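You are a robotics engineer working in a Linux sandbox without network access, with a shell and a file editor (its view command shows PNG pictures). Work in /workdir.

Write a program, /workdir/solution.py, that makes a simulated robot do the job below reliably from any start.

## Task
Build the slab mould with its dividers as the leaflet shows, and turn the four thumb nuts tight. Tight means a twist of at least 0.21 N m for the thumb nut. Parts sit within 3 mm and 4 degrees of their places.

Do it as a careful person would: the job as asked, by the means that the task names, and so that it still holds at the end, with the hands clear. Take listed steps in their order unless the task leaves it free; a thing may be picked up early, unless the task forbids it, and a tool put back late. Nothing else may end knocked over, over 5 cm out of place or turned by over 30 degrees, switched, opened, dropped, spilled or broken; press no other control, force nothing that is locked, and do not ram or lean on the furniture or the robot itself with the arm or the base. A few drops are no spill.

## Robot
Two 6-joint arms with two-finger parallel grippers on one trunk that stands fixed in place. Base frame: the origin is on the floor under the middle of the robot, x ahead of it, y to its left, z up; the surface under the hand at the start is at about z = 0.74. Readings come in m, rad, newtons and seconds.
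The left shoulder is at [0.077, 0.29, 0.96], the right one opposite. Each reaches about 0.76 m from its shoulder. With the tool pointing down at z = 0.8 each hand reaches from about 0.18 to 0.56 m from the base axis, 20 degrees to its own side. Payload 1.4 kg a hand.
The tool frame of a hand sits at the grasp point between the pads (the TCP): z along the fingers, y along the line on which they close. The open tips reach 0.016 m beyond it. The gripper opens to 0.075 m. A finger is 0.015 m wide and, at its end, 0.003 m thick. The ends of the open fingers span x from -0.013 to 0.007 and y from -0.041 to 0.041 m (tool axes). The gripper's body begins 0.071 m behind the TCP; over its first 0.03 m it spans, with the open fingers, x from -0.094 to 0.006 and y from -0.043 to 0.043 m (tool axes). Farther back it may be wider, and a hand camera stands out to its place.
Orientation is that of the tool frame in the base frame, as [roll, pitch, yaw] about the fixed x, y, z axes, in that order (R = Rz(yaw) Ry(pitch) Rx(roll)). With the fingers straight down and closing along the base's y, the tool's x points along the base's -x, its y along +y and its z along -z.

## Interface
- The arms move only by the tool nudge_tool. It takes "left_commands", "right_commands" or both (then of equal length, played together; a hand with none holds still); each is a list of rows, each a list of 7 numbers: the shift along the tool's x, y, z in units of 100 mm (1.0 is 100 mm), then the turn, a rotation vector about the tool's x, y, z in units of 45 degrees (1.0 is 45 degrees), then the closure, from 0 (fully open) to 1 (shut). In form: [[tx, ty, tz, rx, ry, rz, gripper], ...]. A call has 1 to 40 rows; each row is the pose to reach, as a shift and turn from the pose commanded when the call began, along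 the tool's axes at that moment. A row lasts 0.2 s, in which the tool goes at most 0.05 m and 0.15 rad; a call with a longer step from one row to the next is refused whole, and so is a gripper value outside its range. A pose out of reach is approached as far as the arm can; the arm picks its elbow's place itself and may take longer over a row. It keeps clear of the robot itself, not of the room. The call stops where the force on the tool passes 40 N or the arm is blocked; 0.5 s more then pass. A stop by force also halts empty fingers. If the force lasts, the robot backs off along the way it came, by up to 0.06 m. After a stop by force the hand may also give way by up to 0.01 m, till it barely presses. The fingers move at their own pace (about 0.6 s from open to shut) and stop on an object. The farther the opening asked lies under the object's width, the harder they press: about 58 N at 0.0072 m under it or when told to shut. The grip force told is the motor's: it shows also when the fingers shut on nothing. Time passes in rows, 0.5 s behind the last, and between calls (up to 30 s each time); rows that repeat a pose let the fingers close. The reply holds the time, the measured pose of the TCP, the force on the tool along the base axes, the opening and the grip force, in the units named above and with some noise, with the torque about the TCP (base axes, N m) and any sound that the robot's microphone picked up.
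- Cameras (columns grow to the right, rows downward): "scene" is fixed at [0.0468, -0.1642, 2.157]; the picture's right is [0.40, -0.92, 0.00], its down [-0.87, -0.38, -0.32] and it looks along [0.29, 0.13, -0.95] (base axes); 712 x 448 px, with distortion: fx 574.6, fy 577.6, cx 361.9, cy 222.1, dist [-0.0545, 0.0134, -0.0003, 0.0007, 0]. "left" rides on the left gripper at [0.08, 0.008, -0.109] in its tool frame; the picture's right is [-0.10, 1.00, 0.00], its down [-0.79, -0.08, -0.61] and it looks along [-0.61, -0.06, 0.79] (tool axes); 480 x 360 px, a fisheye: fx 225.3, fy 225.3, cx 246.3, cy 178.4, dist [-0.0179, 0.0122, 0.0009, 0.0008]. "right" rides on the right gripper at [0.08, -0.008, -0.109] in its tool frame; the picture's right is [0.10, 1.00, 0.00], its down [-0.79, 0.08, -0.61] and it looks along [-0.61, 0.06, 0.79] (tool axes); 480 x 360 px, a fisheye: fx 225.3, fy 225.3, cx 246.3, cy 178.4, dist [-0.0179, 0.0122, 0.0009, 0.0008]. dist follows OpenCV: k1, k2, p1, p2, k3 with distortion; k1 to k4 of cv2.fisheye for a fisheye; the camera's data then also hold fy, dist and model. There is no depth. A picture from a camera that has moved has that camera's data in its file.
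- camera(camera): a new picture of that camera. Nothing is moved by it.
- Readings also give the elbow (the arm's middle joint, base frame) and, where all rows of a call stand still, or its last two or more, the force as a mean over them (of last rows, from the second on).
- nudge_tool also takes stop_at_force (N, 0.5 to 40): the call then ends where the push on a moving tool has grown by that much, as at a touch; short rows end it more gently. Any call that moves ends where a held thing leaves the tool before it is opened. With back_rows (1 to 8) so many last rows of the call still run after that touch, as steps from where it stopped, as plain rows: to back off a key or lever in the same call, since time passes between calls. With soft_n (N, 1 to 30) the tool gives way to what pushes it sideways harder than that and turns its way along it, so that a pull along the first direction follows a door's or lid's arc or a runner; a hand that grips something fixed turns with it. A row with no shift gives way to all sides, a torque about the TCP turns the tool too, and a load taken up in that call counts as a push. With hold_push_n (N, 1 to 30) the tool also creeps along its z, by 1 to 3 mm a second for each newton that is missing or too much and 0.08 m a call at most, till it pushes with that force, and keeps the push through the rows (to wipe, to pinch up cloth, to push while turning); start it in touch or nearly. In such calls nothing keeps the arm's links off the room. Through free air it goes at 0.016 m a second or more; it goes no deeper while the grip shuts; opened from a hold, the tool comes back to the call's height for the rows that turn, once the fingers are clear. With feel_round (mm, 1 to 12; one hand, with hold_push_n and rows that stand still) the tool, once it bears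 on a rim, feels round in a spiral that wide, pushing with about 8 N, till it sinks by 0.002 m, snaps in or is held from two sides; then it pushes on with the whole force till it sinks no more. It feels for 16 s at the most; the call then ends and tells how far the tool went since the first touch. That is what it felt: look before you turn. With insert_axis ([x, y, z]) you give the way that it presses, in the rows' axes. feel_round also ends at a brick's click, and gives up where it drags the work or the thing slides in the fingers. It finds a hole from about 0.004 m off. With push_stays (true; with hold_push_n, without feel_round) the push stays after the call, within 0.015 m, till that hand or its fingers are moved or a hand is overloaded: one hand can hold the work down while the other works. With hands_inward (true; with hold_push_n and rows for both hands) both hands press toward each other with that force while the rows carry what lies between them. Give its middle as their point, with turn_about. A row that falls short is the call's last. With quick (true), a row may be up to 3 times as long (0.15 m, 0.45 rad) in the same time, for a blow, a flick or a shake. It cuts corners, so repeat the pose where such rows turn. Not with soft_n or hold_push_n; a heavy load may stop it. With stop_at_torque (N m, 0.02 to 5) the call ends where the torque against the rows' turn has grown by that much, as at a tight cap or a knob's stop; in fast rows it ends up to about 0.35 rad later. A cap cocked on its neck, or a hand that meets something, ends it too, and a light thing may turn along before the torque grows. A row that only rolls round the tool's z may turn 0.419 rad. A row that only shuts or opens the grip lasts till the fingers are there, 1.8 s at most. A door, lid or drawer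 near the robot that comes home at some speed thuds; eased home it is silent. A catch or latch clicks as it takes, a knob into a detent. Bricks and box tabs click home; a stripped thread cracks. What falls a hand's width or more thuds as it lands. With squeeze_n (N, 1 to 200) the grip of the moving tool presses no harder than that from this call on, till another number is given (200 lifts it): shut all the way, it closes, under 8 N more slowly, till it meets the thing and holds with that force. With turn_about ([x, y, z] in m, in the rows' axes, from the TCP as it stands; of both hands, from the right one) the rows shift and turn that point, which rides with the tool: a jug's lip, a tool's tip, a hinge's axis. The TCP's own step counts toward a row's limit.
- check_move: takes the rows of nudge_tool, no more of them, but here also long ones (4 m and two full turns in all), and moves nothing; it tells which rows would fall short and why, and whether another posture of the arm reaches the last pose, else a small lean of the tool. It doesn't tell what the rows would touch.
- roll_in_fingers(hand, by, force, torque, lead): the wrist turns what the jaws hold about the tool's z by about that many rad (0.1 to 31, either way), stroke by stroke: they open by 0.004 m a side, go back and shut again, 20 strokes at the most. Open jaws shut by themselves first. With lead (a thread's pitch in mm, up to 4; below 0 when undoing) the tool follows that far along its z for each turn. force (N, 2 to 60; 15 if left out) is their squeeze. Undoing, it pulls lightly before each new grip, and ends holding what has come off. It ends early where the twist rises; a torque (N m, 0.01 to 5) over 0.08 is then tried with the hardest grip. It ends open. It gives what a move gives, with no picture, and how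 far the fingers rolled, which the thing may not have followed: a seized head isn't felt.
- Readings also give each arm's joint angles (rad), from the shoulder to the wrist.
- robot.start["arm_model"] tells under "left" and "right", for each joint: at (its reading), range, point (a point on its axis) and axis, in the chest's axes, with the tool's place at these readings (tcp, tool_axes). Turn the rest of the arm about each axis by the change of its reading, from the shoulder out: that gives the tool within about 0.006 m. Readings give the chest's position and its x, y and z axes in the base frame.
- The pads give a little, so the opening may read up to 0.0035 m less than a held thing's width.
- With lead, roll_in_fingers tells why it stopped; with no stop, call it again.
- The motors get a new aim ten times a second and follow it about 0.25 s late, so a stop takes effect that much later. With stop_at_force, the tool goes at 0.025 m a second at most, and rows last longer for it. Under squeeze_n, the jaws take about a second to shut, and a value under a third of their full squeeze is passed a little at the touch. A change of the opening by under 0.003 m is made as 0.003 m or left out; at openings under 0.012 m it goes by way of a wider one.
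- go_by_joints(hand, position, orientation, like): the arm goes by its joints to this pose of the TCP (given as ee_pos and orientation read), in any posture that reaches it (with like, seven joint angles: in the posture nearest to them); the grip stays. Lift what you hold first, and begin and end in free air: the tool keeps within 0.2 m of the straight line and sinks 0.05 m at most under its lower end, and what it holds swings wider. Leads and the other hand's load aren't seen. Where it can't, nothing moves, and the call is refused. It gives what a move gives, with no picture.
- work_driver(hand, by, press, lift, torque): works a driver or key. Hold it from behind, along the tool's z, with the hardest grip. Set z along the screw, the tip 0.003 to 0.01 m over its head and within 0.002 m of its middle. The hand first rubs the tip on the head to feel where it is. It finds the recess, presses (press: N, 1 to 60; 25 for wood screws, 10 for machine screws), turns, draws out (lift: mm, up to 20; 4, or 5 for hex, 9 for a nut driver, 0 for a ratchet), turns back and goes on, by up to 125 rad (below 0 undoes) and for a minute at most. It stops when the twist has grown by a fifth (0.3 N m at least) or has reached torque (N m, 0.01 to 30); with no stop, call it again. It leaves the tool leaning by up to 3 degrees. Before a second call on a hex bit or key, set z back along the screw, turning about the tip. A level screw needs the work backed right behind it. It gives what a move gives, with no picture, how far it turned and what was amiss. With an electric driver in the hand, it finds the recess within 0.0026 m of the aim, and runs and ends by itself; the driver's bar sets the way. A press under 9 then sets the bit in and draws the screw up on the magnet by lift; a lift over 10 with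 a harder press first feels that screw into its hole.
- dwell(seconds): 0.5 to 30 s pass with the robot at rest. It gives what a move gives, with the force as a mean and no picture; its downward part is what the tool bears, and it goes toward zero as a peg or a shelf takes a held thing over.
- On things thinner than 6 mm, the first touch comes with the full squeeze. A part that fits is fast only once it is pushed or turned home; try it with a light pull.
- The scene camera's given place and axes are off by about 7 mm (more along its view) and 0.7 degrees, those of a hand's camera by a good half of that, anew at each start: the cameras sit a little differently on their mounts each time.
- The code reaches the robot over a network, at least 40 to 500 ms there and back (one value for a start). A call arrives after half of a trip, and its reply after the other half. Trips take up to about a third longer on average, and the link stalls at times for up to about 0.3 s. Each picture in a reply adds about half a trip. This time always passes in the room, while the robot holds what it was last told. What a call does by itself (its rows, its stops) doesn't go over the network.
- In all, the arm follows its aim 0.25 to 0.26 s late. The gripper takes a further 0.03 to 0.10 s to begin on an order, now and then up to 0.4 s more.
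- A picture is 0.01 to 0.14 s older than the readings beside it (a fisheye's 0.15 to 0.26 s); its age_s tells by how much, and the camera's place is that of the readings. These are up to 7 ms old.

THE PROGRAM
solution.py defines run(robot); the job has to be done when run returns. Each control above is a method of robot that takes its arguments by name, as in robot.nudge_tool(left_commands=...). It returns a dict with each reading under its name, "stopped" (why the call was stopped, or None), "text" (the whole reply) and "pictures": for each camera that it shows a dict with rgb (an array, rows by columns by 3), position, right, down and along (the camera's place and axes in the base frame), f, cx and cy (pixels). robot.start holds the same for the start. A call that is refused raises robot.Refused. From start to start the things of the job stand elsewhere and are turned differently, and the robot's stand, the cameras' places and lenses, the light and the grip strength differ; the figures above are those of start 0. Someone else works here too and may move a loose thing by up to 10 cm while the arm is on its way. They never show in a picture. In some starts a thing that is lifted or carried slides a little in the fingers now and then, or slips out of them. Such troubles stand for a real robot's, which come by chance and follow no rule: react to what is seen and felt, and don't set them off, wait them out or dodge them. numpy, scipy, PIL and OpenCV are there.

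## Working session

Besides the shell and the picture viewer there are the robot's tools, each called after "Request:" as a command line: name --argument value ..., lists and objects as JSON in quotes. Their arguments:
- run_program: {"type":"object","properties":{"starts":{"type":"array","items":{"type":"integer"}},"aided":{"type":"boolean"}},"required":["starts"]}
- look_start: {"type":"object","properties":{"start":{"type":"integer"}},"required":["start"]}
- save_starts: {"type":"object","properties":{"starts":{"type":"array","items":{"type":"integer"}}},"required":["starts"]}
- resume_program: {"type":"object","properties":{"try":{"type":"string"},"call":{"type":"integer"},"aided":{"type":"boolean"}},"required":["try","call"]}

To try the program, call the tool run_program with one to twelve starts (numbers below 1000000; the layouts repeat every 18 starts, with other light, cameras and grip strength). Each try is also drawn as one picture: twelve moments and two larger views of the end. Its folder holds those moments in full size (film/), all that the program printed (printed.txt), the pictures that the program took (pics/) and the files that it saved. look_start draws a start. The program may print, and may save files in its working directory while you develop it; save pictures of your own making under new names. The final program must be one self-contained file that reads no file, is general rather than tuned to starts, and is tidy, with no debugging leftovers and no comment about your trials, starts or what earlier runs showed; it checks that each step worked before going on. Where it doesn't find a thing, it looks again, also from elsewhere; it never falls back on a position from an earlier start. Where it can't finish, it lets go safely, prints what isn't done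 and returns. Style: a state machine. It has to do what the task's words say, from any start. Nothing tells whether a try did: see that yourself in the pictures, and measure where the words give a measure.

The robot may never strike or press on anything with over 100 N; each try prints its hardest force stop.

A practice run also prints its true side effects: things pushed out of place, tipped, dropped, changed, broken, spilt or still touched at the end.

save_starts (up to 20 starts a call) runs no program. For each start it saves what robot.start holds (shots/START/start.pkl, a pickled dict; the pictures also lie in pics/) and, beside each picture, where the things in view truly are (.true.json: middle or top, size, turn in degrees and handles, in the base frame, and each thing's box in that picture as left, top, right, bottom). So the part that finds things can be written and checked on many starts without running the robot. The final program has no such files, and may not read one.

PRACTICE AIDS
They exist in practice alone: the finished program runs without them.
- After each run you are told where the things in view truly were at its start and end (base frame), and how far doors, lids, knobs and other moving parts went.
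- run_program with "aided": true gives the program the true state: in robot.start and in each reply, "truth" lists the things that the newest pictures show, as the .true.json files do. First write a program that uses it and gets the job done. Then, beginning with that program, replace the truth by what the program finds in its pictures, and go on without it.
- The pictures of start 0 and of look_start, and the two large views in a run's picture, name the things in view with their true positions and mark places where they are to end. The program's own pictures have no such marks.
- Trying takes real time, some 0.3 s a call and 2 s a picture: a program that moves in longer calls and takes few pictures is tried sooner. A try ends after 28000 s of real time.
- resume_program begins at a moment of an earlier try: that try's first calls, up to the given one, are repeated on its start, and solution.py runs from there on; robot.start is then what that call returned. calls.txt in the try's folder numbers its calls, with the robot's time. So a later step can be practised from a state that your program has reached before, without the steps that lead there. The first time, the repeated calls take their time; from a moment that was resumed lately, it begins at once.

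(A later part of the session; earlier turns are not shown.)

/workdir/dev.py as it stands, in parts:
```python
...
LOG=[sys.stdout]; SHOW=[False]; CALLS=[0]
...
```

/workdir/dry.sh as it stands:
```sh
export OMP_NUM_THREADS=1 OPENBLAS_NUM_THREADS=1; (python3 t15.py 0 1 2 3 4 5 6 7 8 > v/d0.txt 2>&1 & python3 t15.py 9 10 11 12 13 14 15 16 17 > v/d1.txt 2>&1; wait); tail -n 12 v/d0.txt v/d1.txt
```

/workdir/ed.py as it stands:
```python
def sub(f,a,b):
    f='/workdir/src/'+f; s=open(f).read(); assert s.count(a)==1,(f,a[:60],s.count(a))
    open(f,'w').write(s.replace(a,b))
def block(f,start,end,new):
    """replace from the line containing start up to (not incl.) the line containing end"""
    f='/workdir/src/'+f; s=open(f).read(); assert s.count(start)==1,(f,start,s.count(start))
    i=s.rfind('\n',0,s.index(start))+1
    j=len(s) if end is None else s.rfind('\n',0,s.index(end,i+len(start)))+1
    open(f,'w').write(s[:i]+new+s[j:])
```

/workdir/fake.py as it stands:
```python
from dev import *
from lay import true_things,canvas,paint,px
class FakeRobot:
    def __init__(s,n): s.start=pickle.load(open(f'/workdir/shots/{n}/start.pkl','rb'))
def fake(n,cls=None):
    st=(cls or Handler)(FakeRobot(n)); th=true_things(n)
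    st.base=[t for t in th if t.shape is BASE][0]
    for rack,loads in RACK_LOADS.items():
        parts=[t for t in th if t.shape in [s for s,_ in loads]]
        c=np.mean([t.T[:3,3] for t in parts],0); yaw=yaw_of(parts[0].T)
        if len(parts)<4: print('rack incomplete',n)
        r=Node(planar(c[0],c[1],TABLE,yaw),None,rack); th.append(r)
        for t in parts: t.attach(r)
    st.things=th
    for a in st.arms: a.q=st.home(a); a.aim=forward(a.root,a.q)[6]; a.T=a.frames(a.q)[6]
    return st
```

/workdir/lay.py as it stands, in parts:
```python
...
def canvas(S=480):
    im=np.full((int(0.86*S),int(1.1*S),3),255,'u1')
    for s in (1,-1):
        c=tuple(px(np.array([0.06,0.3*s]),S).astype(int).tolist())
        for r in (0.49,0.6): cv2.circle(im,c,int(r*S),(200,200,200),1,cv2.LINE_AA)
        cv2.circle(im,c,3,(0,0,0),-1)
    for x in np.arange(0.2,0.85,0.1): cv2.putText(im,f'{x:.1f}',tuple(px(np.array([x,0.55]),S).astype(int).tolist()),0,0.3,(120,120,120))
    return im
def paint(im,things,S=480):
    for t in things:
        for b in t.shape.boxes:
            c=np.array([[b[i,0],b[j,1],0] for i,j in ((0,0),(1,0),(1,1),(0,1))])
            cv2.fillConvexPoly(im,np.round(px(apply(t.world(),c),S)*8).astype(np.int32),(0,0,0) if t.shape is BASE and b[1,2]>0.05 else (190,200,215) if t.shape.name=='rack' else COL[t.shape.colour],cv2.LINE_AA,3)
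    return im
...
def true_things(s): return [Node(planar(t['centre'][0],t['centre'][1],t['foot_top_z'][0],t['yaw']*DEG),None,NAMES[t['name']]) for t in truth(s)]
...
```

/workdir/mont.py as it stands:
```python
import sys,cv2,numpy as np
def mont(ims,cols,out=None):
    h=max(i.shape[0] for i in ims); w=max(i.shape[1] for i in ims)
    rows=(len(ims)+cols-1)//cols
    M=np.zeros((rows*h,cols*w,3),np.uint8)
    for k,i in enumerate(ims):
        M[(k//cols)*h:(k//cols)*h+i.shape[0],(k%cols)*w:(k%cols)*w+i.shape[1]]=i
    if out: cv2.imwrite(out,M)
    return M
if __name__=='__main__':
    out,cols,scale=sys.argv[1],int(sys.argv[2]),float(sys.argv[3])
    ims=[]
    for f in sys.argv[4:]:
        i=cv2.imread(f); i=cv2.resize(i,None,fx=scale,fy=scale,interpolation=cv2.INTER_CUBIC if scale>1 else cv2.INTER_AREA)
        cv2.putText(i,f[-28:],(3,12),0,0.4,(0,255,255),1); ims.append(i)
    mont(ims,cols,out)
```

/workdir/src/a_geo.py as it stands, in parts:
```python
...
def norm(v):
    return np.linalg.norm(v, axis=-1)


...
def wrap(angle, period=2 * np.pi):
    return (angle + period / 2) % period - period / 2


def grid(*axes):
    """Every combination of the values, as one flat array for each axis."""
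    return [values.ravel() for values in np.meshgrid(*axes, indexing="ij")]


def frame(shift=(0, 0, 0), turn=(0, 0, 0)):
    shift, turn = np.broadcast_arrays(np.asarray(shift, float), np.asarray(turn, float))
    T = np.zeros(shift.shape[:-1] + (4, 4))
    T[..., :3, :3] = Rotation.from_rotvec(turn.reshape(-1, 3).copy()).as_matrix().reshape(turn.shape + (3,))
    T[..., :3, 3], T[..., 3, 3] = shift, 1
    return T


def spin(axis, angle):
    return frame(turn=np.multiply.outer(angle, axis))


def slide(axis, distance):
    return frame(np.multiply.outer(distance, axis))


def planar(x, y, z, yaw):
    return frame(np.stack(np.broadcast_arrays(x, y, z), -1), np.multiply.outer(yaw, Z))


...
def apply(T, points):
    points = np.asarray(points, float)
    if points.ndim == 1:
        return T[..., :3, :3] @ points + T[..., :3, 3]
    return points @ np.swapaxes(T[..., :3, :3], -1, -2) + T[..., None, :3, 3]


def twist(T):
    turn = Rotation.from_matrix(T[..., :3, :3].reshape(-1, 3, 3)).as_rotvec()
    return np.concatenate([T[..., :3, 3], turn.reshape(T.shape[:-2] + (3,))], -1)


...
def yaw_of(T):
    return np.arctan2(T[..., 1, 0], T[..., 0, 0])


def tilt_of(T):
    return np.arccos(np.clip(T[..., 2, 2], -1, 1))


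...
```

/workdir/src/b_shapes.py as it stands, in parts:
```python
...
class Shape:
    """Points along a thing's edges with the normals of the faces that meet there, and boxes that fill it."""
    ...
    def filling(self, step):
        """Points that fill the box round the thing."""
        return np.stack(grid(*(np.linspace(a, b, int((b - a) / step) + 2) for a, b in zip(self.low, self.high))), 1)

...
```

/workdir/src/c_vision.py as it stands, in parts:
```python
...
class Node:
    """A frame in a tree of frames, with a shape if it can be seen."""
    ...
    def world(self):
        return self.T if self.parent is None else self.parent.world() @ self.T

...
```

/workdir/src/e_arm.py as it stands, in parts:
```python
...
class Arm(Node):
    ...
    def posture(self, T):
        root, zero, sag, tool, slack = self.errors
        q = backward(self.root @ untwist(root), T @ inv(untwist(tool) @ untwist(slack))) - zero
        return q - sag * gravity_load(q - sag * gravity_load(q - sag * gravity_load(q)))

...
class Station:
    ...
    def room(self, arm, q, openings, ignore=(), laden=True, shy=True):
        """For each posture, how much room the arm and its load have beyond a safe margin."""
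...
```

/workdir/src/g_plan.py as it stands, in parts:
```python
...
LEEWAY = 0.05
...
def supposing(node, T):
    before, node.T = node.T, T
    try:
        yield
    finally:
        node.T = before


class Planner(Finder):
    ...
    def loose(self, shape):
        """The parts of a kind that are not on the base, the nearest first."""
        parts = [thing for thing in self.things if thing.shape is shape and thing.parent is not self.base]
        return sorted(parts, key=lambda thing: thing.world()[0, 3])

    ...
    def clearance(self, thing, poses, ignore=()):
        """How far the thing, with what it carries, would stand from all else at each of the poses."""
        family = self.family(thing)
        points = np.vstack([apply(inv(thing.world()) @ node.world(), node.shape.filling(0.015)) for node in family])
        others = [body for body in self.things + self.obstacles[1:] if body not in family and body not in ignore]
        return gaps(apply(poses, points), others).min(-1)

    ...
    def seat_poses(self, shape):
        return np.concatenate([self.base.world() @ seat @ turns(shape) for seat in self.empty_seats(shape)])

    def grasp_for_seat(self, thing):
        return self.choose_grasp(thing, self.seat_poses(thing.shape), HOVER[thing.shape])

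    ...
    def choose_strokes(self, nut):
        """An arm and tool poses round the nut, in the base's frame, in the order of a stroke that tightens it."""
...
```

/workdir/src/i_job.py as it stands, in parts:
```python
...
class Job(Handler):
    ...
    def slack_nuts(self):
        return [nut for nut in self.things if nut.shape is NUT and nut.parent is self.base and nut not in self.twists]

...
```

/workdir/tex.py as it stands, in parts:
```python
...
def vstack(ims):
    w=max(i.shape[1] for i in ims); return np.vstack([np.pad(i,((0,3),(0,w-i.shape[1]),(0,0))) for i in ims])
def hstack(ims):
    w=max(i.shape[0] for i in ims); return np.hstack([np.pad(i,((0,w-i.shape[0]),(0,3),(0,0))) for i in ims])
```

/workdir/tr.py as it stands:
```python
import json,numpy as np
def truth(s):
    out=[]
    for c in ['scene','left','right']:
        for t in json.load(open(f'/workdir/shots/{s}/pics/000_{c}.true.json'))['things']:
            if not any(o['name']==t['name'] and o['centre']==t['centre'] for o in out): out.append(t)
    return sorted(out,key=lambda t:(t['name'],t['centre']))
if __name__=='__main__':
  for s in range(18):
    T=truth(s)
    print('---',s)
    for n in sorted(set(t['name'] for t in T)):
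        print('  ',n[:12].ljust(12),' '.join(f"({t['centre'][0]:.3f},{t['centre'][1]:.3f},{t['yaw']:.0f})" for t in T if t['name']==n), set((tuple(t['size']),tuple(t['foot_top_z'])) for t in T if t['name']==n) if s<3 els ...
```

View /workdir/start0/pics/000_scene.png

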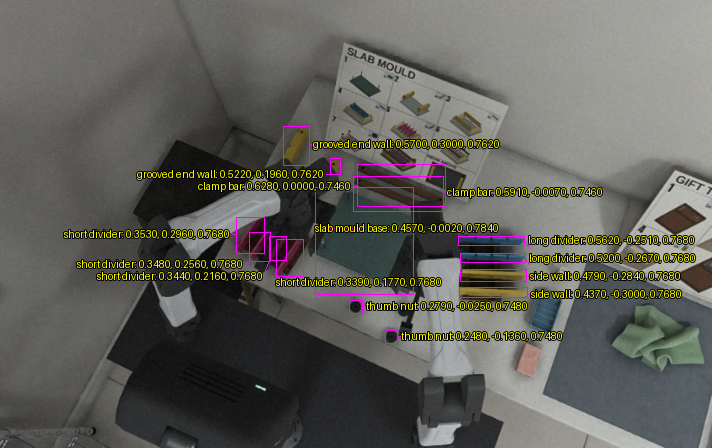

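```bash
cd /workdir && cat > t15.py <<'EOF'
# offline dry run of the planner on true layouts
from fake import *
LOG[0]=open('/dev/null','w')
def dry(n):
    st=fake(n,Job); st.first_places={t:t.world() for t in st.things}
    c=np.vstack([apply(t.world(),t.shape.filling(1)) for t in st.things])[:,:2]; st.patch=c.min(0),c.max(0)
    x,y=max((t.T[0,3],t.T[1,3]) for t in st.things if t.shape is BAR)
    st.obstacles=FURNITURE+[Node(frame((x+0.028,y,TABLE),(0,12*DEG,0)),shape=Shape('leaflet',boxes=[(0,99,-225,225,0,330)]))]
    st.to_arrange=[st.base]+[t for t in st.things if t.shape in RACK_LOADS]
    out=[]; ims=[paint(canvas(),sorted(st.things,key=lambda t:t.world()[2,3]))]; slow=0
    def drag(thing,grasps,goal):
        out.append(f'drag {thing.shape.name} {((goal-thing.T)[:2,3]/MM).round()} {wrap(yaw_of(goal)-yaw_of(thing.T))/DEG:.0f} c{max(g.cost for g in grasps):.0f}'); thing.T=goal
    st.drag=drag; state='choose'
    try:
      for k in range(140):
        t0=time.time()
        if state in('choose','arrange','plan'):
            state=getattr(st,state)()
            if not st.to_arrange and len(ims)==1: ims.append(paint(canvas(),sorted(st.things,key=lambda t:t.world()[2,3])))
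        elif state=='pick':
            g=st.grasp; lean=norm(twist(inv(g.hold)@g.reach)[3:])/DEG
            direct=st.spot is None and abs(g.place[2,3]-g.thing.world()[2,3]-0.06)>1e-4
            if not direct or g.cost>3.5: out.append(f"{'stage ' if st.spot is not None else '' if direct else 'HANDOVER '}{g.thing.shape.name[:5]} {g.cost:.1f}"+(f' lean{lean:.0f}' if lean>1 else ''))
            if st.spot is None and not direct: g=g._replace(place=st.seat_poses(g.thing.shape)[0])
            g.thing.parent,g.thing.T=(None,g.place) if st.spot is not None else (st.base,inv(st.base.world())@g.place); state='choose'; st.spot=None
        elif state=='fetch':
            b=st.loose(BAR)[0]; a,sw,o=st.goal; out.append(f'hook {a.hand[0]} {wrap(yaw_of(o)-yaw_of(b.T))/DEG:.0f} p{180-tilt_of(sw[0])/DEG:.0f}'); b.T=o; st.goal=None; state='choose'
        elif state=='screw':
            nut=st.slack_nuts()[0]; a,s=st.choose_strokes(nut); st.twists[nut]=1
            out.append(f'{len(s)*5}/{180-tilt_of(s[0])/DEG:.0f}'); state='choose'
        else: break
        slow=max(slow,time.time()-t0)
    except Trouble as e: out.append(f'TROUBLE {e}')
    print(n,f'[{slow:.0f}s]',state,' | '.join(out),flush=True); cv2.imwrite(f'v/dry{n}.png',np.hstack(ims))
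for n in map(int,sys.argv[1:]): dry(n)
EOF
export OMP_NUM_THREADS=1 OPENBLAS_NUM_THREADS=1; time python3 t15.py 0
```

```text
Traceback (most recent call last):
  File "/workdir/t15.py", line 35, in <module>
    for n in map(int,sys.argv[1:]): dry(n)
                                    ~~~^^^
  File "/workdir/t15.py", line 18, in dry
    state=getattr(st,state)()
  File "/workdir/src/i_job.py", line 124, in plan
    part, shape = parts[0], parts[0].shape
                  ~~~~~^^^
IndexError: list index out of range

real	0m9.719s
user	0m9.451s
sys	0m0.188s
```

```bash
cd /workdir && python3 - <<'EOF'
from ed import sub
s=open('t15.py').read()
s=s.replace("            state=getattr(st,state)()\n","            if state=='plan' and not st.loose(st.due()): out.append('(no more '+st.due().name+')'); break\n            state=getattr(st,state)()\n")
open('t15.py','w').write(s)
EOF
time bash dry.sh
```

```text
==> v/d0.txt <==
0 [3s] plan drag base [-45.  -0.] 0 c0 | stage end w 1.4 | hook r -14 p20 | hook l 14 p30 | 240/0 | 245/0 | 240/0 | (no more thumb nut)
1 [2s] plan stage thumb 0.8 | stage thumb 0.7 | drag base [-125.   20.] 0 c1 | drag rack [0. 0.] 20 c0 | stage end w 7.0 | hook r -26 p35 | hook r -32 p45 | clamp 3.8 | 245/0 | 240/0 | 240/0 | (no more thumb nut)
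2 [2s] plan stage thumb 0.5 | drag base [-80.  -0.] 0 c0 | hook l 14 p25 | hook r -26 p35 | 240/0 | 240/0 | 240/0 | (no more thumb nut)
3 [1s] plan stage thumb 0.4 | stage thumb 0.8 | drag base [-115.   20.] 1 c1 | stage end w 6.3 lean24 | hook r -20 p25 | hook r -26 p35 | 250/0 | 240/0 | 240/0 | (no more thumb nut)
4 [2s] plan stage thumb 0.7 | stage thumb 0.3 | stage thumb 1.0 | drag base [-85.  30.] 1 c0 | stage end w 5.8 | hook r 14 p25 | hook r -26 p45 | hook r -8 p30 | clamp 4.0 | 245/0 | 240/0 | 235/0 | (no more thumb nut)
5 [2s] plan stage thumb 0.6 | stage thumb 0.5 | drag base [-105.  -30.] -6 c1 | drag rack [ -8. -10.] -20 c1 | stage end w 8.0 lean40 | hook l 26 p35 | clamp 3.6 | hook l 26 p45 | clamp 6.6 | 245/0 | 240/0 | 135/16 | (no more thumb nut)
6 [2s] plan stage thumb 0.4 | stage thumb 0.4 | drag base [-55.  -0.] -1 c0 | hook r -14 p20 | hook l -20 p45 | 245/0 | 245/0 | 235/0 | (no more thumb nut)
7 [1s] plan stage thumb 0.7 | stage thumb 0.6 | drag base [-80. -30.] 1 c0 | end w 4.0 lean16 | hook l 14 p25 | hook l 26 p35 | 245/0 | 240/0 | 240/0 | (no more thumb nut)
8 [1s] plan stage thumb 1.0 | stage thumb 0.4 | drag base [-110.   30.] -3 c1 | drag rack [0. 0.] 16 c0 | stage end w 1.8 | stage end w 11.9 lean32 | hook r -26 p35 | hook r -26 p45 | clamp 6.6 | 245/0 | 240/0 | 240/0 | (no more thumb nut)

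==> v/d1.txt <==
9 [1s] plan stage thumb 0.6 | stage thumb 0.7 | stage thumb 0.8 | drag base [-110.   10.] 6 c0 | end w 5.3 lean16 | long  3.9 | hook l -20 p50 | hook r -26 p35 | 245/0 | 240/0 | 240/0 | (no more thumb nut)
10 [2s] plan stage thumb 0.5 | stage thumb 0.7 | drag base [-80.  10.] 0 c0 | stage end w 3.4 | hook l -20 p50 | hook r -26 p35 | 245/0 | 240/0 | 240/0 | (no more thumb nut)
11 [1s] plan drag base [-30. -30.] 1 c0 | hook l 14 p20 | 245/0 | 240/0 | 245/0 | (no more thumb nut)
12 [1s] plan stage thumb 0.6 | stage thumb 0.6 | stage thumb 0.9 | drag base [-110.   40.] 0 c1 | stage end w 6.3 lean24 | hook r -20 p25 | hook r -26 p35 | 245/0 | 240/0 | 245/0 | (no more thumb nut)
13 [3s] plan drag base [-40.  -0.] -1 c0 | clamp 4.7 | hook l 14 p30 | 240/0 | 240/0 | 240/0 | (no more thumb nut)
14 [1s] plan stage thumb 0.8 | stage thumb 1.2 | drag base [-80.  10.] 0 c0 | drag rack [0. 0.] 8 c0 | end w 5.5 lean16 | hook r -20 p30 | hook r -26 p35 | 240/0 | 240/0 | 240/0 | (no more thumb nut)
15 [4s] plan stage thumb 1.1 | drag base [-85.  20.] 0 c1 | drag rack [0. 0.] 20 c0 | end w 5.1 lean24 | stage end w 7.2 lean32 | hook r -20 p30 | hook r 20 p55 | hook r -20 p40 | hook r 8 p30 | hook r -8 p25 | TROUBLE no hand can take the clamp bar
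16 [1s] plan stage thumb 0.4 | stage thumb 0.7 | drag base [-110.  -40.] 0 c1 | drag rack [0. 0.] 8 c0 | stage end w 5.4 lean24 | hook r -20 p25 | hook r -26 p35 | 250/0 | 240/0 | 240/0 | (no more thumb nut)
17 [2s] plan stage thumb 0.6 | stage thumb 1.3 | drag base [-115.   -0.] -1 c1 | drag rack [0. 0.] 12 c0 | stage end w 7.1 lean32 | hook r -20 p40 | clamp 4.6 | hook r -26 p40 | clamp 6.9 | 245/0 | 240/0 | 230/8 | (no more thumb nut)
real	1m26.118s
user	2m44.615s
sys	0m1.034s
```

View /workdir/v/dry15.png

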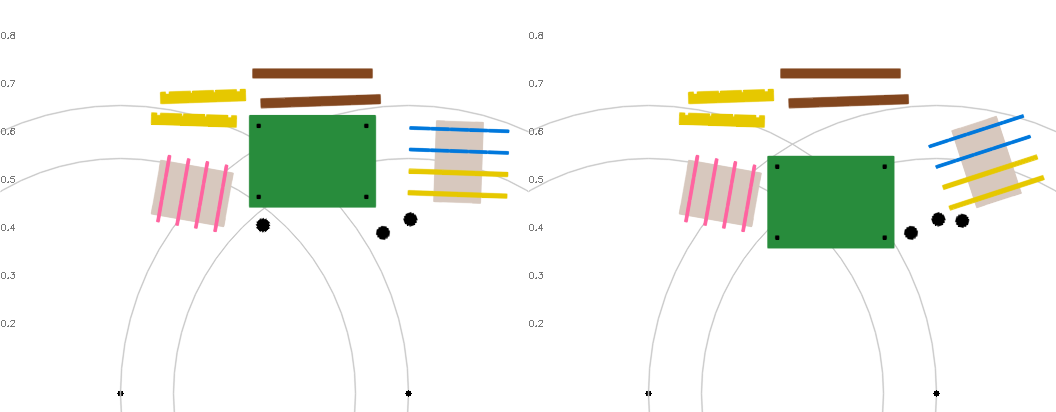

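```bash
cd /workdir && cat lay.py && python3 - <<'EOF'
from lay import *
from dev import *
for n in range(18):
    th=true_things(n)
    print(n,[(t.T[:2,3].round(3).tolist(),round(wrap(yaw_of(t.T),np.pi)/DEG)) for t in th if t.shape is BAR or t.shape is BASE])
EOF
```

```text
from dev import *
from tr import truth
COL={'green':(60,140,40),'yellow':(0,200,230),'blue':(220,120,0),'pink':(160,100,255),'brown':(30,70,130),'black':(0,0,0),'':(200,200,200)}
def px(p,S=480): return np.stack([(0.55-p[...,1])*S,(0.88-p[...,0])*S],-1)
def canvas(S=480):
    im=np.full((int(0.86*S),int(1.1*S),3),255,'u1')
    for s in (1,-1):
        c=tuple(px(np.array([0.06,0.3*s]),S).astype(int).tolist())
        for r in (0.49,0.6): cv2.circle(im,c,int(r*S),(200,200,200),1,cv2.LINE_AA)
        cv2.circle(im,c,3,(0,0,0),-1)
    for x in np.arange(0.2,0.85,0.1): cv2.putText(im,f'{x:.1f}',tuple(px(np.array([x,0.55]),S).astype(int).tolist()),0,0.3,(120,120,120))
    return im
def paint(im,things,S=480):
    for t in things:
        for b in t.shape.boxes:
            c=np.array([[b[i,0],b[j,1],0] for i,j in ((0,0),(1,0),(1,1),(0,1))])
            cv2.fillConvexPoly(im,np.round(px(apply(t.world(),c),S)*8).astype(np.int32),(0,0,0) if t.shape is BASE and b[1,2]>0.05 else (190,200,215) if t.shape.name=='rack' else COL[t.shape.colour],cv2.LINE_AA,3)
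    return im
NAMES={'slab mould base':BASE,'grooved end wall':END_WALL,'side wall':SIDE_WALL,'long divider':LONG_DIVIDER,'short divider':SHORT_DIVIDER,'clamp bar':BAR,'thumb nut':NUT}
def true_things(s): return [Node(planar(t['centre'][0],t['centre'][1],t['foot_top_z'][0],t['yaw']*DEG),None,NAMES[t['name']]) for t in truth(s)]
if __name__=='__main__':
    ims=[]
    for s in range(18):
        im=paint(canvas(),true_things(s)); cv2.putText(im,str(s),(250,390),0,0.8,(0,0,200),2); ims.append(im)
    mont(ims[:9],3,'v/a.png'); mont(ims[9:],3,'v/b.png')
0 [([0.591, -0.007], -89), ([0.628, 0.0], -90), ([0.457, -0.002], -90)]
1 [([0.679, -0.103], 84), ([0.728, -0.1], -90), ([0.542, -0.108], -89)]
2 [([0.621, 0.078], -87), ([0.674, -0.013], 89), ([0.495, 0.0], -90)]
3 [([0.63, -0.125], 86), ([0.678, -0.1], -90), ([0.5, -0.104], 89)]
4 [([0.669, -0.335], -64), ([0.728, -0.05], -90), ([0.508, -0.059], 89)]
5 [([0.689, 0.061], 87), ([0.728, 0.1], -90), ([0.543, 0.105], -84)]
6 [([0.584, -0.069], -87), ([0.628, -0.05], -90), ([0.454, -0.035], -89)]
7 [([0.63, 0.072], -84), ([0.678, 0.05], -90), ([0.49, 0.047], 88)]
8 [([0.686, -0.119], 87), ([0.728, -0.1], -90), ([0.551, -0.114], -87)]
9 [([0.63, -0.05], -90), ([0.678, -0.05], -90), ([0.498, -0.059], 84)]
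10 [([0.638, -0.053], -90), ([0.678, -0.05], -90), ([0.486, -0.046], -87)]
11 [([0.556, 0.089], 88), ([0.605, 0.11], 88), ([0.417, 0.088], 88)]
12 [([0.639, -0.104], -89), ([0.678, -0.1], -90), ([0.507, -0.114], -90)]
13 [([0.582, -0.006], -87), ([0.628, 0.0], -90), ([0.453, -0.007], -88)]
14 [([0.632, -0.052], -89), ([0.678, -0.05], -90), ([0.495, -0.05], -90)]
15 [([0.67, -0.117], -88), ([0.728, -0.1], -90), ([0.545, -0.1], -90)]
16 [([0.639, -0.115], -89), ([0.678, -0.1], -90), ([0.508, -0.114], -90)]
17 [([0.68, -0.05], -90), ([0.717, -0.11], -89), ([0.553, -0.043], -88)]
```

```bash
cd /workdir && export OMP_NUM_THREADS=1 OPENBLAS_NUM_THREADS=1; python3 - <<'EOF'
import re
s=open('t15.py').read()
s=s.replace("b.T=o; st.goal=None;","b.T=o; out[-1]+=f' @{o[:2,3].round(3)}'; ims.append(paint(canvas(),sorted(st.things,key=lambda t:t.world()[2,3]))); st.goal=None;")
s=s.replace("np.hstack(ims))","mont(ims,3))")
open('t15.py','w').write(s)
EOF
python3 t15.py 15; cat mont.py
```

```text
15 [4s] plan stage thumb 1.1 | drag base [-85.  20.] 0 c1 | drag rack [0. 0.] 20 c0 | end w 5.1 lean24 | stage end w 7.2 lean32 | hook r -20 p30 @[ 0.632 -0.112] | hook r 20 p55 @[ 0.69  -0.107] | hook r -20 p40 @[ 0.653 -0.113] | hook r 8 p30 @[ 0.637 -0.114] | hook r -8 p25 @[ 0.622 -0.115] | TROUBLE no hand can take the clamp bar
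import sys,cv2,numpy as np
def mont(ims,cols,out=None):
    h=max(i.shape[0] for i in ims); w=max(i.shape[1] for i in ims)
    rows=(len(ims)+cols-1)//cols
    M=np.zeros((rows*h,cols*w,3),np.uint8)
    for k,i in enumerate(ims):
        M[(k//cols)*h:(k//cols)*h+i.shape[0],(k%cols)*w:(k%cols)*w+i.shape[1]]=i
    if out: cv2.imwrite(out,M)
    return M
if __name__=='__main__':
    out,cols,scale=sys.argv[1],int(sys.argv[2]),float(sys.argv[3])
    ims=[]
    for f in sys.argv[4:]:
        i=cv2.imread(f); i=cv2.resize(i,None,fx=scale,fy=scale,interpolation=cv2.INTER_CUBIC if scale>1 else cv2.INTER_AREA)
        cv2.putText(i,f[-28:],(3,12),0,0.4,(0,255,255),1); ims.append(i)
    mont(ims,cols,out)
```

View /workdir/v/dry15.png

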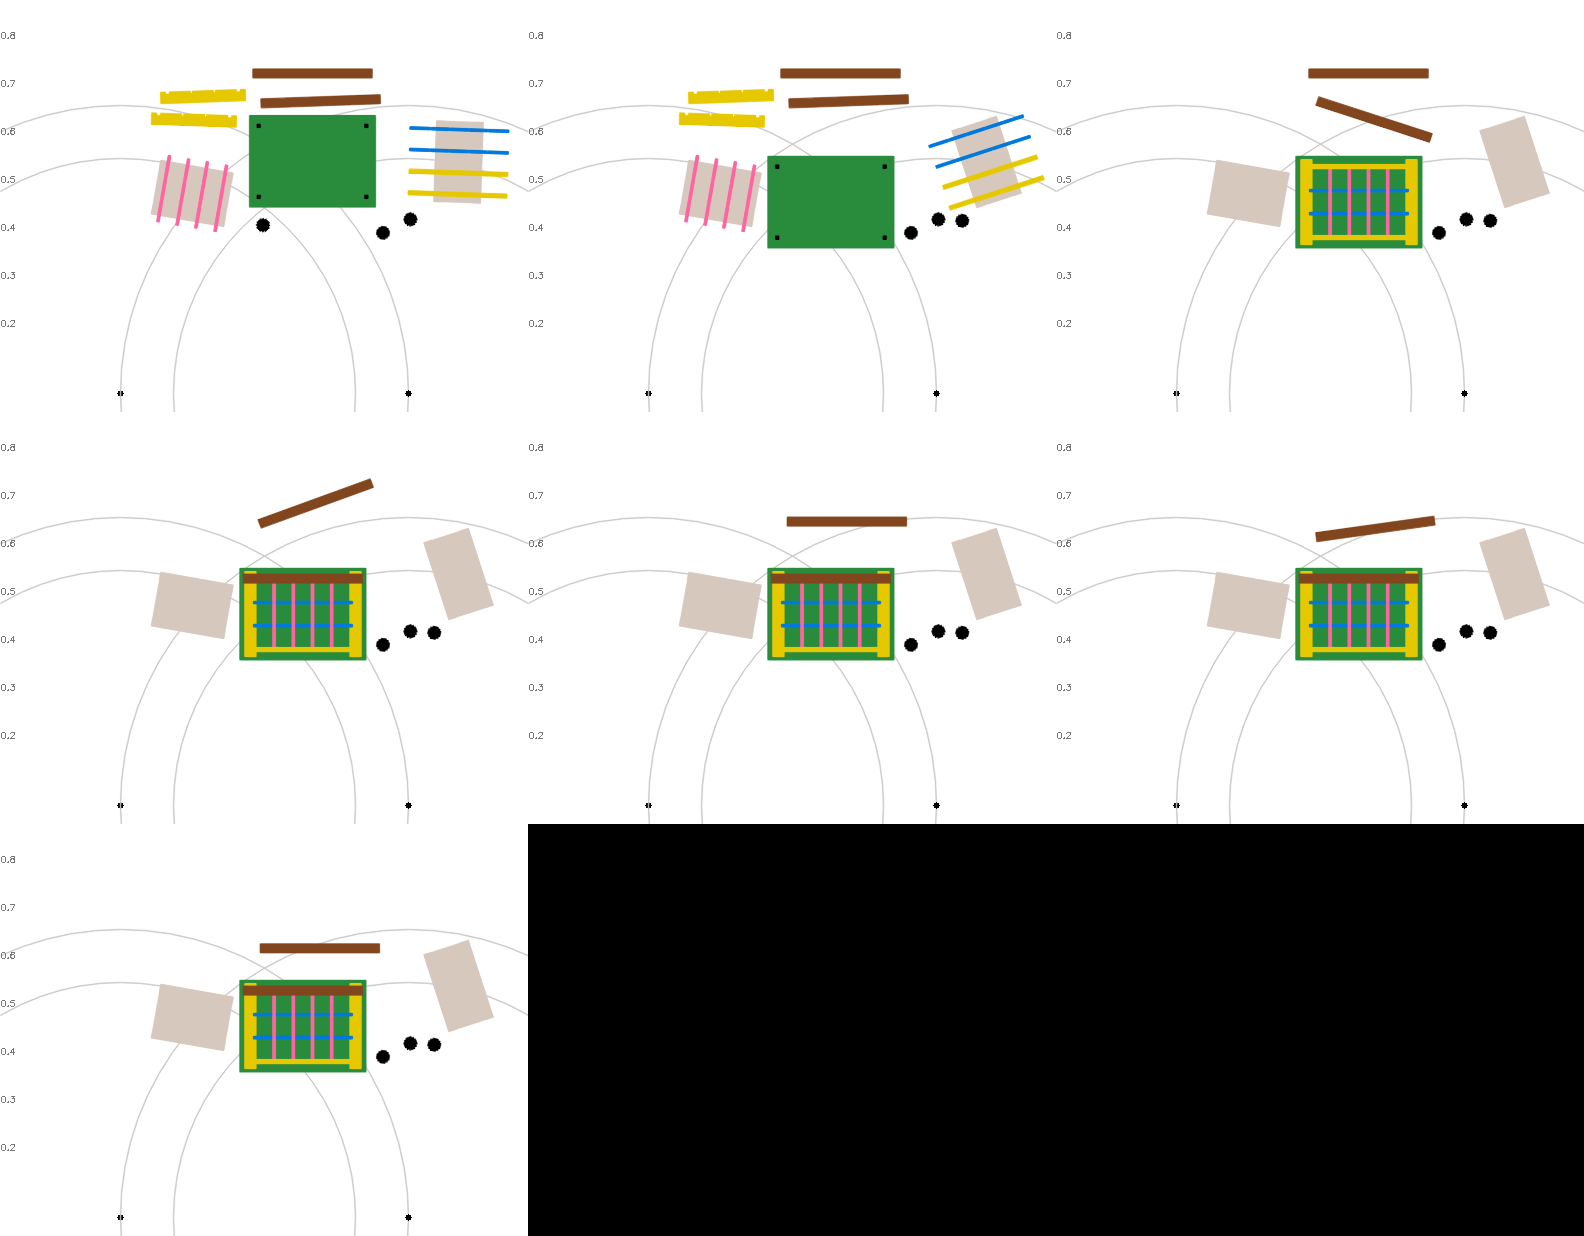

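```bash
cd /workdir && export OMP_NUM_THREADS=1 OPENBLAS_NUM_THREADS=1; cat > t23.py <<'EOF'
import sys
sys.argv=sys.argv[:1]
exec(open('t15.py').read())
orig=Job.choose_hook
def spy(self,bar):
    if bar.T[0,3]>0.72:
        T=bar.world(); T = T if T[0, 1] > 0 else T @ spin(Z, np.pi)
        print(T.round(2))
        for end, angle in itertools.product((-1, 1), np.arange(8, 45, 6) * DEG):
            pivot = T @ slide(X, -0.11 * end)
            swing = pivot @ spin(Z, np.linspace(0, -end * angle, 5)) @ inv(pivot)
            c=self.clearance(bar, swing[2:] @ T).min()
            with supposing(bar, swing[-1] @ T): g=self.grasp_for_seat(bar)
            print(end,round(angle/DEG),round(c,4),g and (round(g.cost,1),g.arm.hand,g.hold[0,3].round(3)))
    return orig(self,bar)
Job.choose_hook=spy
dry(15); dry(1)
EOF
python3 t23.py
```

```text
[[ 0.    1.    0.    0.73]
 [-1.    0.    0.   -0.1 ]
 [ 0.    0.    1.    0.74]
 [ 0.    0.    0.    1.  ]]
-1 8 0.0171 None
-1 14 0.0159 None
-1 20 0.0148 None
-1 26 0.0138 None
-1 32 0.0129 None
-1 38 0.0123 None
-1 44 0.004 None
1 8 0.0171 None
1 14 0.0159 None
1 20 0.0148 None
1 26 0.0138 (np.float64(6.6), 'right', np.float64(0.07))
1 32 0.0129 (np.float64(3.8), 'right', np.float64(0.037))
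1 38 0.0123 (np.float64(7.3), 'right', np.float64(0.091))
1 44 0.004 None
15 [4s] plan stage thumb 1.1 | drag base [-85.  20.] 0 c1 | drag rack [0. 0.] 20 c0 | end w 5.1 lean24 | stage end w 7.2 lean32 | hook r -20 p30 @[ 0.632 -0.112] | hook r 20 p55 @[ 0.69  -0.107] | hook r -20 p40 @[ 0.653 -0.113] | hook r 8 p30 @[ 0.637 -0.114] | hook r -8 p25 @[ 0.622 -0.115] | TROUBLE no hand can take the clamp bar
[[ 0.    1.    0.    0.73]
 [-1.    0.    0.   -0.1 ]
 [ 0.    0.    1.    0.74]
 [ 0.    0.    0.    1.  ]]
-1 8 0.0171 None
-1 14 0.0159 None
-1 20 0.0148 None
-1 26 0.0138 None
-1 32 0.0129 None
-1 38 0.0123 None
-1 44 0.0118 None
1 8 0.0171 None
1 14 0.0159 None
1 20 0.0148 None
1 26 0.0138 (np.float64(6.6), 'right', np.float64(0.07))
1 32 0.0129 (np.float64(3.8), 'right', np.float64(0.037))
1 38 0.0123 (np.float64(2.9), 'right', np.float64(0.026))
1 44 0.0118 (np.float64(3.9), 'right', np.float64(0.004))
1 [2s] plan stage thumb 0.8 | stage thumb 0.7 | drag base [-125.   20.] 0 c1 | drag rack [0. 0.] 20 c0 | stage end w 7.0 | hook r -26 p35 @[ 0.632 -0.087] | hook r -32 p45 @[ 0.67  -0.083] | clamp 3.8 | 245/0 | 240/0 | 240/0 | (no more thumb nut)
```

```bash
cd /workdir && export OMP_NUM_THREADS=1 OPENBLAS_NUM_THREADS=1; cat ed.py; python3 - <<'EOF'
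from ed import *
block('src/g_plan.py','    def choose_hook(self, bar):','    def choose_strokes(self, nut):','''    def swings(self, bar):
        """Ways to swing one end of the bar nearer, as (end, motions): the handier the grasp afterwards, the earlier."""
        T, options = bar.world() @ spin(Z, np.pi * (bar.T[0, 1] < 0)), []
        for end in (-1, 1):
            pivot, cost = T @ slide(X, -0.11 * end), 30
            for angle in np.arange(44, 7, -6) * DEG:
                swing = pivot @ spin(Z, np.linspace(0, -end * angle, 5)) @ inv(pivot)
                if self.clearance(bar, swing[2:] @ T).min() > 0.003:
                    with supposing(bar, swing[-1] @ T):
                        grasp = self.grasp_for_seat(bar)
                    cost = grasp.cost + 5 * angle if grasp else max(cost, 15) + 1
                    options.append((cost, end, swing))
        return T, [option[1:] for option in sorted(options, key=lambda option: option[0])]

    def choose_hook(self, bar):
        """(arm, tool poses, the bar's new pose) to swing one end of a far bar nearer with a fingertip behind it."""
        along, aside, pitch, righting, roll = grid(np.arange(0.05, 0.101, 0.0125), np.arange(-40, 41, 10) * DEG,
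                                                   np.arange(15, 56, 5) * DEG, [0, 15 * DEG], np.arange(-105, 106, 15) * DEG)
        awkward = ((aside / 0.5) ** 2 + (pitch / 0.7) ** 2 + ((aside - roll) % np.pi - np.pi / 2) ** 2
                   + ((along - 0.08) / 0.03) ** 2)
        hands = spin(Y, np.outer(np.linspace(0, 1, 5), righting) - pitch) @ DOWN @ spin(Z, roll) @ slide(Z, -0.016)
        T, swings = self.swings(bar)
        for (end, swing), arm in itertools.product(swings, self.arms):
            tools = swing[:, None] @ T @ planar(end * along, 0.015, 0.0055, np.pi / 2 + aside) @ hands
            ease = self.ease(arm, tools[::2], 0.03).min(0)
            some = np.flatnonzero(ease > LEEWAY)
            for i in some[np.argsort(awkward[some] + 0.1 / np.minimum(ease[some], 0.4))[:100]]:
                if self.room(arm, arm.posture(tools[:, i]), [0], [bar], shy=False).min() > -0.0005:
                    return arm, inv(bar.world()) @ tools[:, i], swing[-1] @ bar.world()
        return None

''')
EOF
time bash dry.sh | sed 's/@\[[^]]*\]//g; s/stage thumb [0-9.]* | //g' | cut -c1-260
```

```text
def sub(f,a,b):
    f='/workdir/src/'+f; s=open(f).read(); assert s.count(a)==1,(f,a[:60],s.count(a))
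    open(f,'w').write(s.replace(a,b))
def block(f,start,end,new):
    """replace from the line containing start up to (not incl.) the line containing end"""
    f='/workdir/src/'+f; s=open(f).read(); assert s.count(start)==1,(f,start,s.count(start))
    i=s.rfind('\n',0,s.index(start))+1
    j=len(s) if end is None else s.rfind('\n',0,s.index(end,i+len(start)))+1
    open(f,'w').write(s[:i]+new+s[j:])
==> v/d0.txt <==
0 [3s] plan drag base [-45.  -0.] 0 c0 | stage end w 1.4 | hook r -14 p20  | hook l 14 p30  | 240/0 | 245/0 | 240/0 | (no more thumb nut)
1 [2s] plan drag base [-125.   20.] 0 c1 | drag rack [0. 0.] 20 c0 | stage end w 7.0 | hook r -26 p35  | hook r -32 p45  | clamp 3.8 | 245/0 | 240/0 | 240/0 | (no more thumb nut)
2 [2s] plan drag base [-80.  -0.] 0 c0 | hook l 14 p25  | hook r -26 p35  | 240/0 | 240/0 | 240/0 | (no more thumb nut)
3 [1s] plan drag base [-115.   20.] 1 c1 | stage end w 6.3 lean24 | hook r -20 p25  | hook r -26 p35  | 250/0 | 240/0 | 240/0 | (no more thumb nut)
4 [2s] plan drag base [-85.  30.] 1 c0 | stage end w 5.8 | hook r 14 p25  | hook r -26 p45  | hook r -8 p30  | clamp 4.0 | 245/0 | 240/0 | 235/0 | (no more thumb nut)
5 [2s] plan drag base [-105.  -30.] -6 c1 | drag rack [ -8. -10.] -20 c1 | stage end w 8.0 lean40 | hook l 26 p35  | clamp 3.6 | hook l 26 p45  | clamp 6.6 | 245/0 | 240/0 | 135/16 | (no more thumb nut)
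6 [2s] plan drag base [-55.  -0.] -1 c0 | hook r -14 p20  | hook l -20 p45  | 245/0 | 245/0 | 235/0 | (no more thumb nut)
7 [1s] plan drag base [-80. -30.] 1 c0 | end w 4.0 lean16 | hook l 14 p25  | hook l 26 p35  | 245/0 | 240/0 | 240/0 | (no more thumb nut)
8 [2s] plan drag base [-110.   30.] -3 c1 | drag rack [0. 0.] 16 c0 | stage end w 1.8 | stage end w 11.9 lean32 | hook r -26 p35  | hook r -26 p45  | clamp 6.6 | 245/0 | 240/0 | 240/0 | (no more thumb nut)

==> v/d1.txt <==
9 [1s] plan drag base [-110.   10.] 6 c0 | end w 5.3 lean16 | long  3.9 | hook l -20 p50  | hook r -26 p35  | 245/0 | 240/0 | 240/0 | (no more thumb nut)
10 [2s] plan drag base [-80.  10.] 0 c0 | stage end w 3.4 | hook l -20 p50  | hook r -26 p35  | 245/0 | 240/0 | 240/0 | (no more thumb nut)
11 [1s] plan drag base [-30. -30.] 1 c0 | hook l 14 p20  | 245/0 | 240/0 | 245/0 | (no more thumb nut)
12 [1s] plan drag base [-110.   40.] 0 c1 | stage end w 6.3 lean24 | hook r -20 p25  | hook r -26 p35  | 245/0 | 240/0 | 245/0 | (no more thumb nut)
13 [3s] plan drag base [-40.  -0.] -1 c0 | clamp 4.7 | hook l 14 p30  | 240/0 | 240/0 | 240/0 | (no more thumb nut)
14 [2s] plan drag base [-80.  10.] 0 c0 | drag rack [0. 0.] 8 c0 | end w 5.5 lean16 | hook r -20 p30  | hook r -26 p35  | 240/0 | 240/0 | 240/0 | (no more thumb nut)
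15 [4s] plan drag base [-85.  20.] 0 c1 | drag rack [0. 0.] 20 c0 | end w 5.1 lean24 | stage end w 7.2 lean32 | hook r -20 p30  | hook r 20 p55  | hook r -20 p40  | hook r 8 p30  | hook r -8 p25  | TROUBLE no hand can take the clamp bar
16 [1s] plan drag base [-110.  -40.] 0 c1 | drag rack [0. 0.] 8 c0 | stage end w 5.4 lean24 | hook r -20 p25  | hook r -26 p35  | 250/0 | 240/0 | 240/0 | (no more thumb nut)
17 [2s] plan drag base [-115.   -0.] -1 c1 | drag rack [0. 0.] 12 c0 | stage end w 7.1 lean32 | hook r -20 p40  | clamp 4.6 | hook r -26 p40  | clamp 6.9 | 245/0 | 240/0 | 230/8 | (no more thumb nut)Traceback (most recent call last):
  File "<stdin>", line 2, in <module>
  File "/workdir/ed.py", line 6, in block
    f='/workdir/src/'+f; s=open(f).read(); assert s.count(start)==1,(f,start,s.count(start))
                           ~~~~^^^
FileNotFoundError: [Errno 2] No such file or directory: '/workdir/src/src/g_plan.py'

real	1m36.305s
user	3m3.329s
sys	0m1.097s
```

```bash
cd /workdir && export OMP_NUM_THREADS=1 OPENBLAS_NUM_THREADS=1; python3 - <<'EOF'
from ed import *
block('g_plan.py','    def choose_hook(self, bar):','    def choose_strokes(self, nut):','''    def swings(self, bar):
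        """Ways to swing one end of the bar nearer, as (end, motions): the handier the grasp afterwards, the earlier."""
        T, options = bar.world() @ spin(Z, np.pi * (bar.T[0, 1] < 0)), []
        for end in (-1, 1):
            pivot, cost = T @ slide(X, -0.11 * end), 30
            for angle in np.arange(44, 7, -6) * DEG:
                swing = pivot @ spin(Z, np.linspace(0, -end * angle, 5)) @ inv(pivot)
                if self.clearance(bar, swing[2:] @ T).min() > 0.003:
                    with supposing(bar, swing[-1] @ T):
                        grasp = self.grasp_for_seat(bar)
                    cost = grasp.cost + 5 * angle if grasp else max(cost, 15) + 1
                    options.append((cost, end, swing))
        return T, [option[1:] for option in sorted(options, key=lambda option: option[0])]

    def choose_hook(self, bar):
        """(arm, tool poses, the bar's new pose) to swing one end of a far bar nearer with a fingertip behind it."""
        along, aside, pitch, righting, roll = grid(np.arange(0.05, 0.101, 0.0125), np.arange(-40, 41, 10) * DEG,
                                                   np.arange(15, 56, 5) * DEG, [0, 15 * DEG], np.arange(-105, 106, 15) * DEG)
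        awkward = ((aside / 0.5) ** 2 + (pitch / 0.7) ** 2 + ((aside - roll) % np.pi - np.pi / 2) ** 2
                   + ((along - 0.08) / 0.03) ** 2)
        hands = spin(Y, np.outer(np.linspace(0, 1, 5), righting) - pitch) @ DOWN @ spin(Z, roll) @ slide(Z, -0.016)
        T, swings = self.swings(bar)
        for (end, swing), arm in itertools.product(swings, self.arms):
            tools = swing[:, None] @ T @ planar(end * along, 0.015, 0.0055, np.pi / 2 + aside) @ hands
            ease = self.ease(arm, tools[::2], 0.03).min(0)
            some = np.flatnonzero(ease > LEEWAY)
            for i in some[np.argsort(awkward[some] + 0.1 / np.minimum(ease[some], 0.4))[:100]]:
                if self.room(arm, arm.posture(tools[:, i]), [0], [bar], shy=False).min() > -0.0005:
                    return arm, inv(bar.world()) @ tools[:, i], swing[-1] @ bar.world()
        return None

''')
EOF
time bash dry.sh | sed 's/@\[[^]]*\]//g; s/stage thumb [0-9.]* | //g; s/drag base[^|]*| //; s/| [0-9]*\/[0-9]* //g; s/(no more.*//' | cut -c1-260
```

```text
==> v/d0.txt <==
0 [2s] plan stage end w 1.4 | hook r -14 p20  | hook l 20 p30  | 
1 [2s] plan drag rack [0. 0.] 20 c0 | stage end w 7.0 | hook r -26 p35  | hook r -38 p45  | 
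2 [1s] plan hook l 14 p25  | hook l -26 p50  | 
3 [1s] plan stage end w 6.3 lean24 | hook r -20 p25  | hook r -26 p35  | 
4 [1s] plan stage end w 5.8 | hook r 14 p25  | hook r -38 p50  | 
5 [1s] plan drag rack [ -8. -10.] -20 c1 | stage end w 8.0 lean40 | hook l 26 p35  | clamp 3.6 | hook l 32 p45  | clamp 3.8 | 
6 [2s] plan hook r -14 p20  | hook l -20 p45  | 
7 [1s] plan end w 4.0 lean16 | hook l 14 p25  | hook l 26 p35  | 
8 [1s] plan drag rack [0. 0.] 16 c0 | stage end w 1.8 | stage end w 11.9 lean32 | hook r -26 p35  | hook r -32 p45  | clamp 3.8 | 

==> v/d1.txt <==
9 [1s] plan end w 5.3 lean16 | long  3.9 | hook l -20 p50  | hook r -26 p35  | 
10 [2s] plan stage end w 3.4 | hook l -20 p50  | hook r -26 p35  | 
11 [1s] plan hook l 14 p20  | 
12 [1s] plan stage end w 6.3 lean24 | hook r -20 p25  | hook r -26 p35  | 
13 [1s] plan clamp 4.7 | hook l 20 p30  | 
14 [2s] plan drag rack [0. 0.] 8 c0 | end w 5.5 lean16 | hook l -20 p50  | hook r -26 p35  | 
15 [1s] plan drag rack [0. 0.] 20 c0 | end w 5.1 lean24 | stage end w 7.2 lean32 | hook r -26 p35  | hook r -32 p45  | clamp 3.8 | 
16 [1s] plan drag rack [0. 0.] 8 c0 | stage end w 5.4 lean24 | hook r -20 p25  | hook r -26 p35  | 
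17 [1s] plan drag rack [0. 0.] 12 c0 | stage end w 7.1 lean32 | hook r -26 p40  | hook r -38 p40  | 
real	1m19.530s
user	2m34.180s
sys	0m0.905s
```

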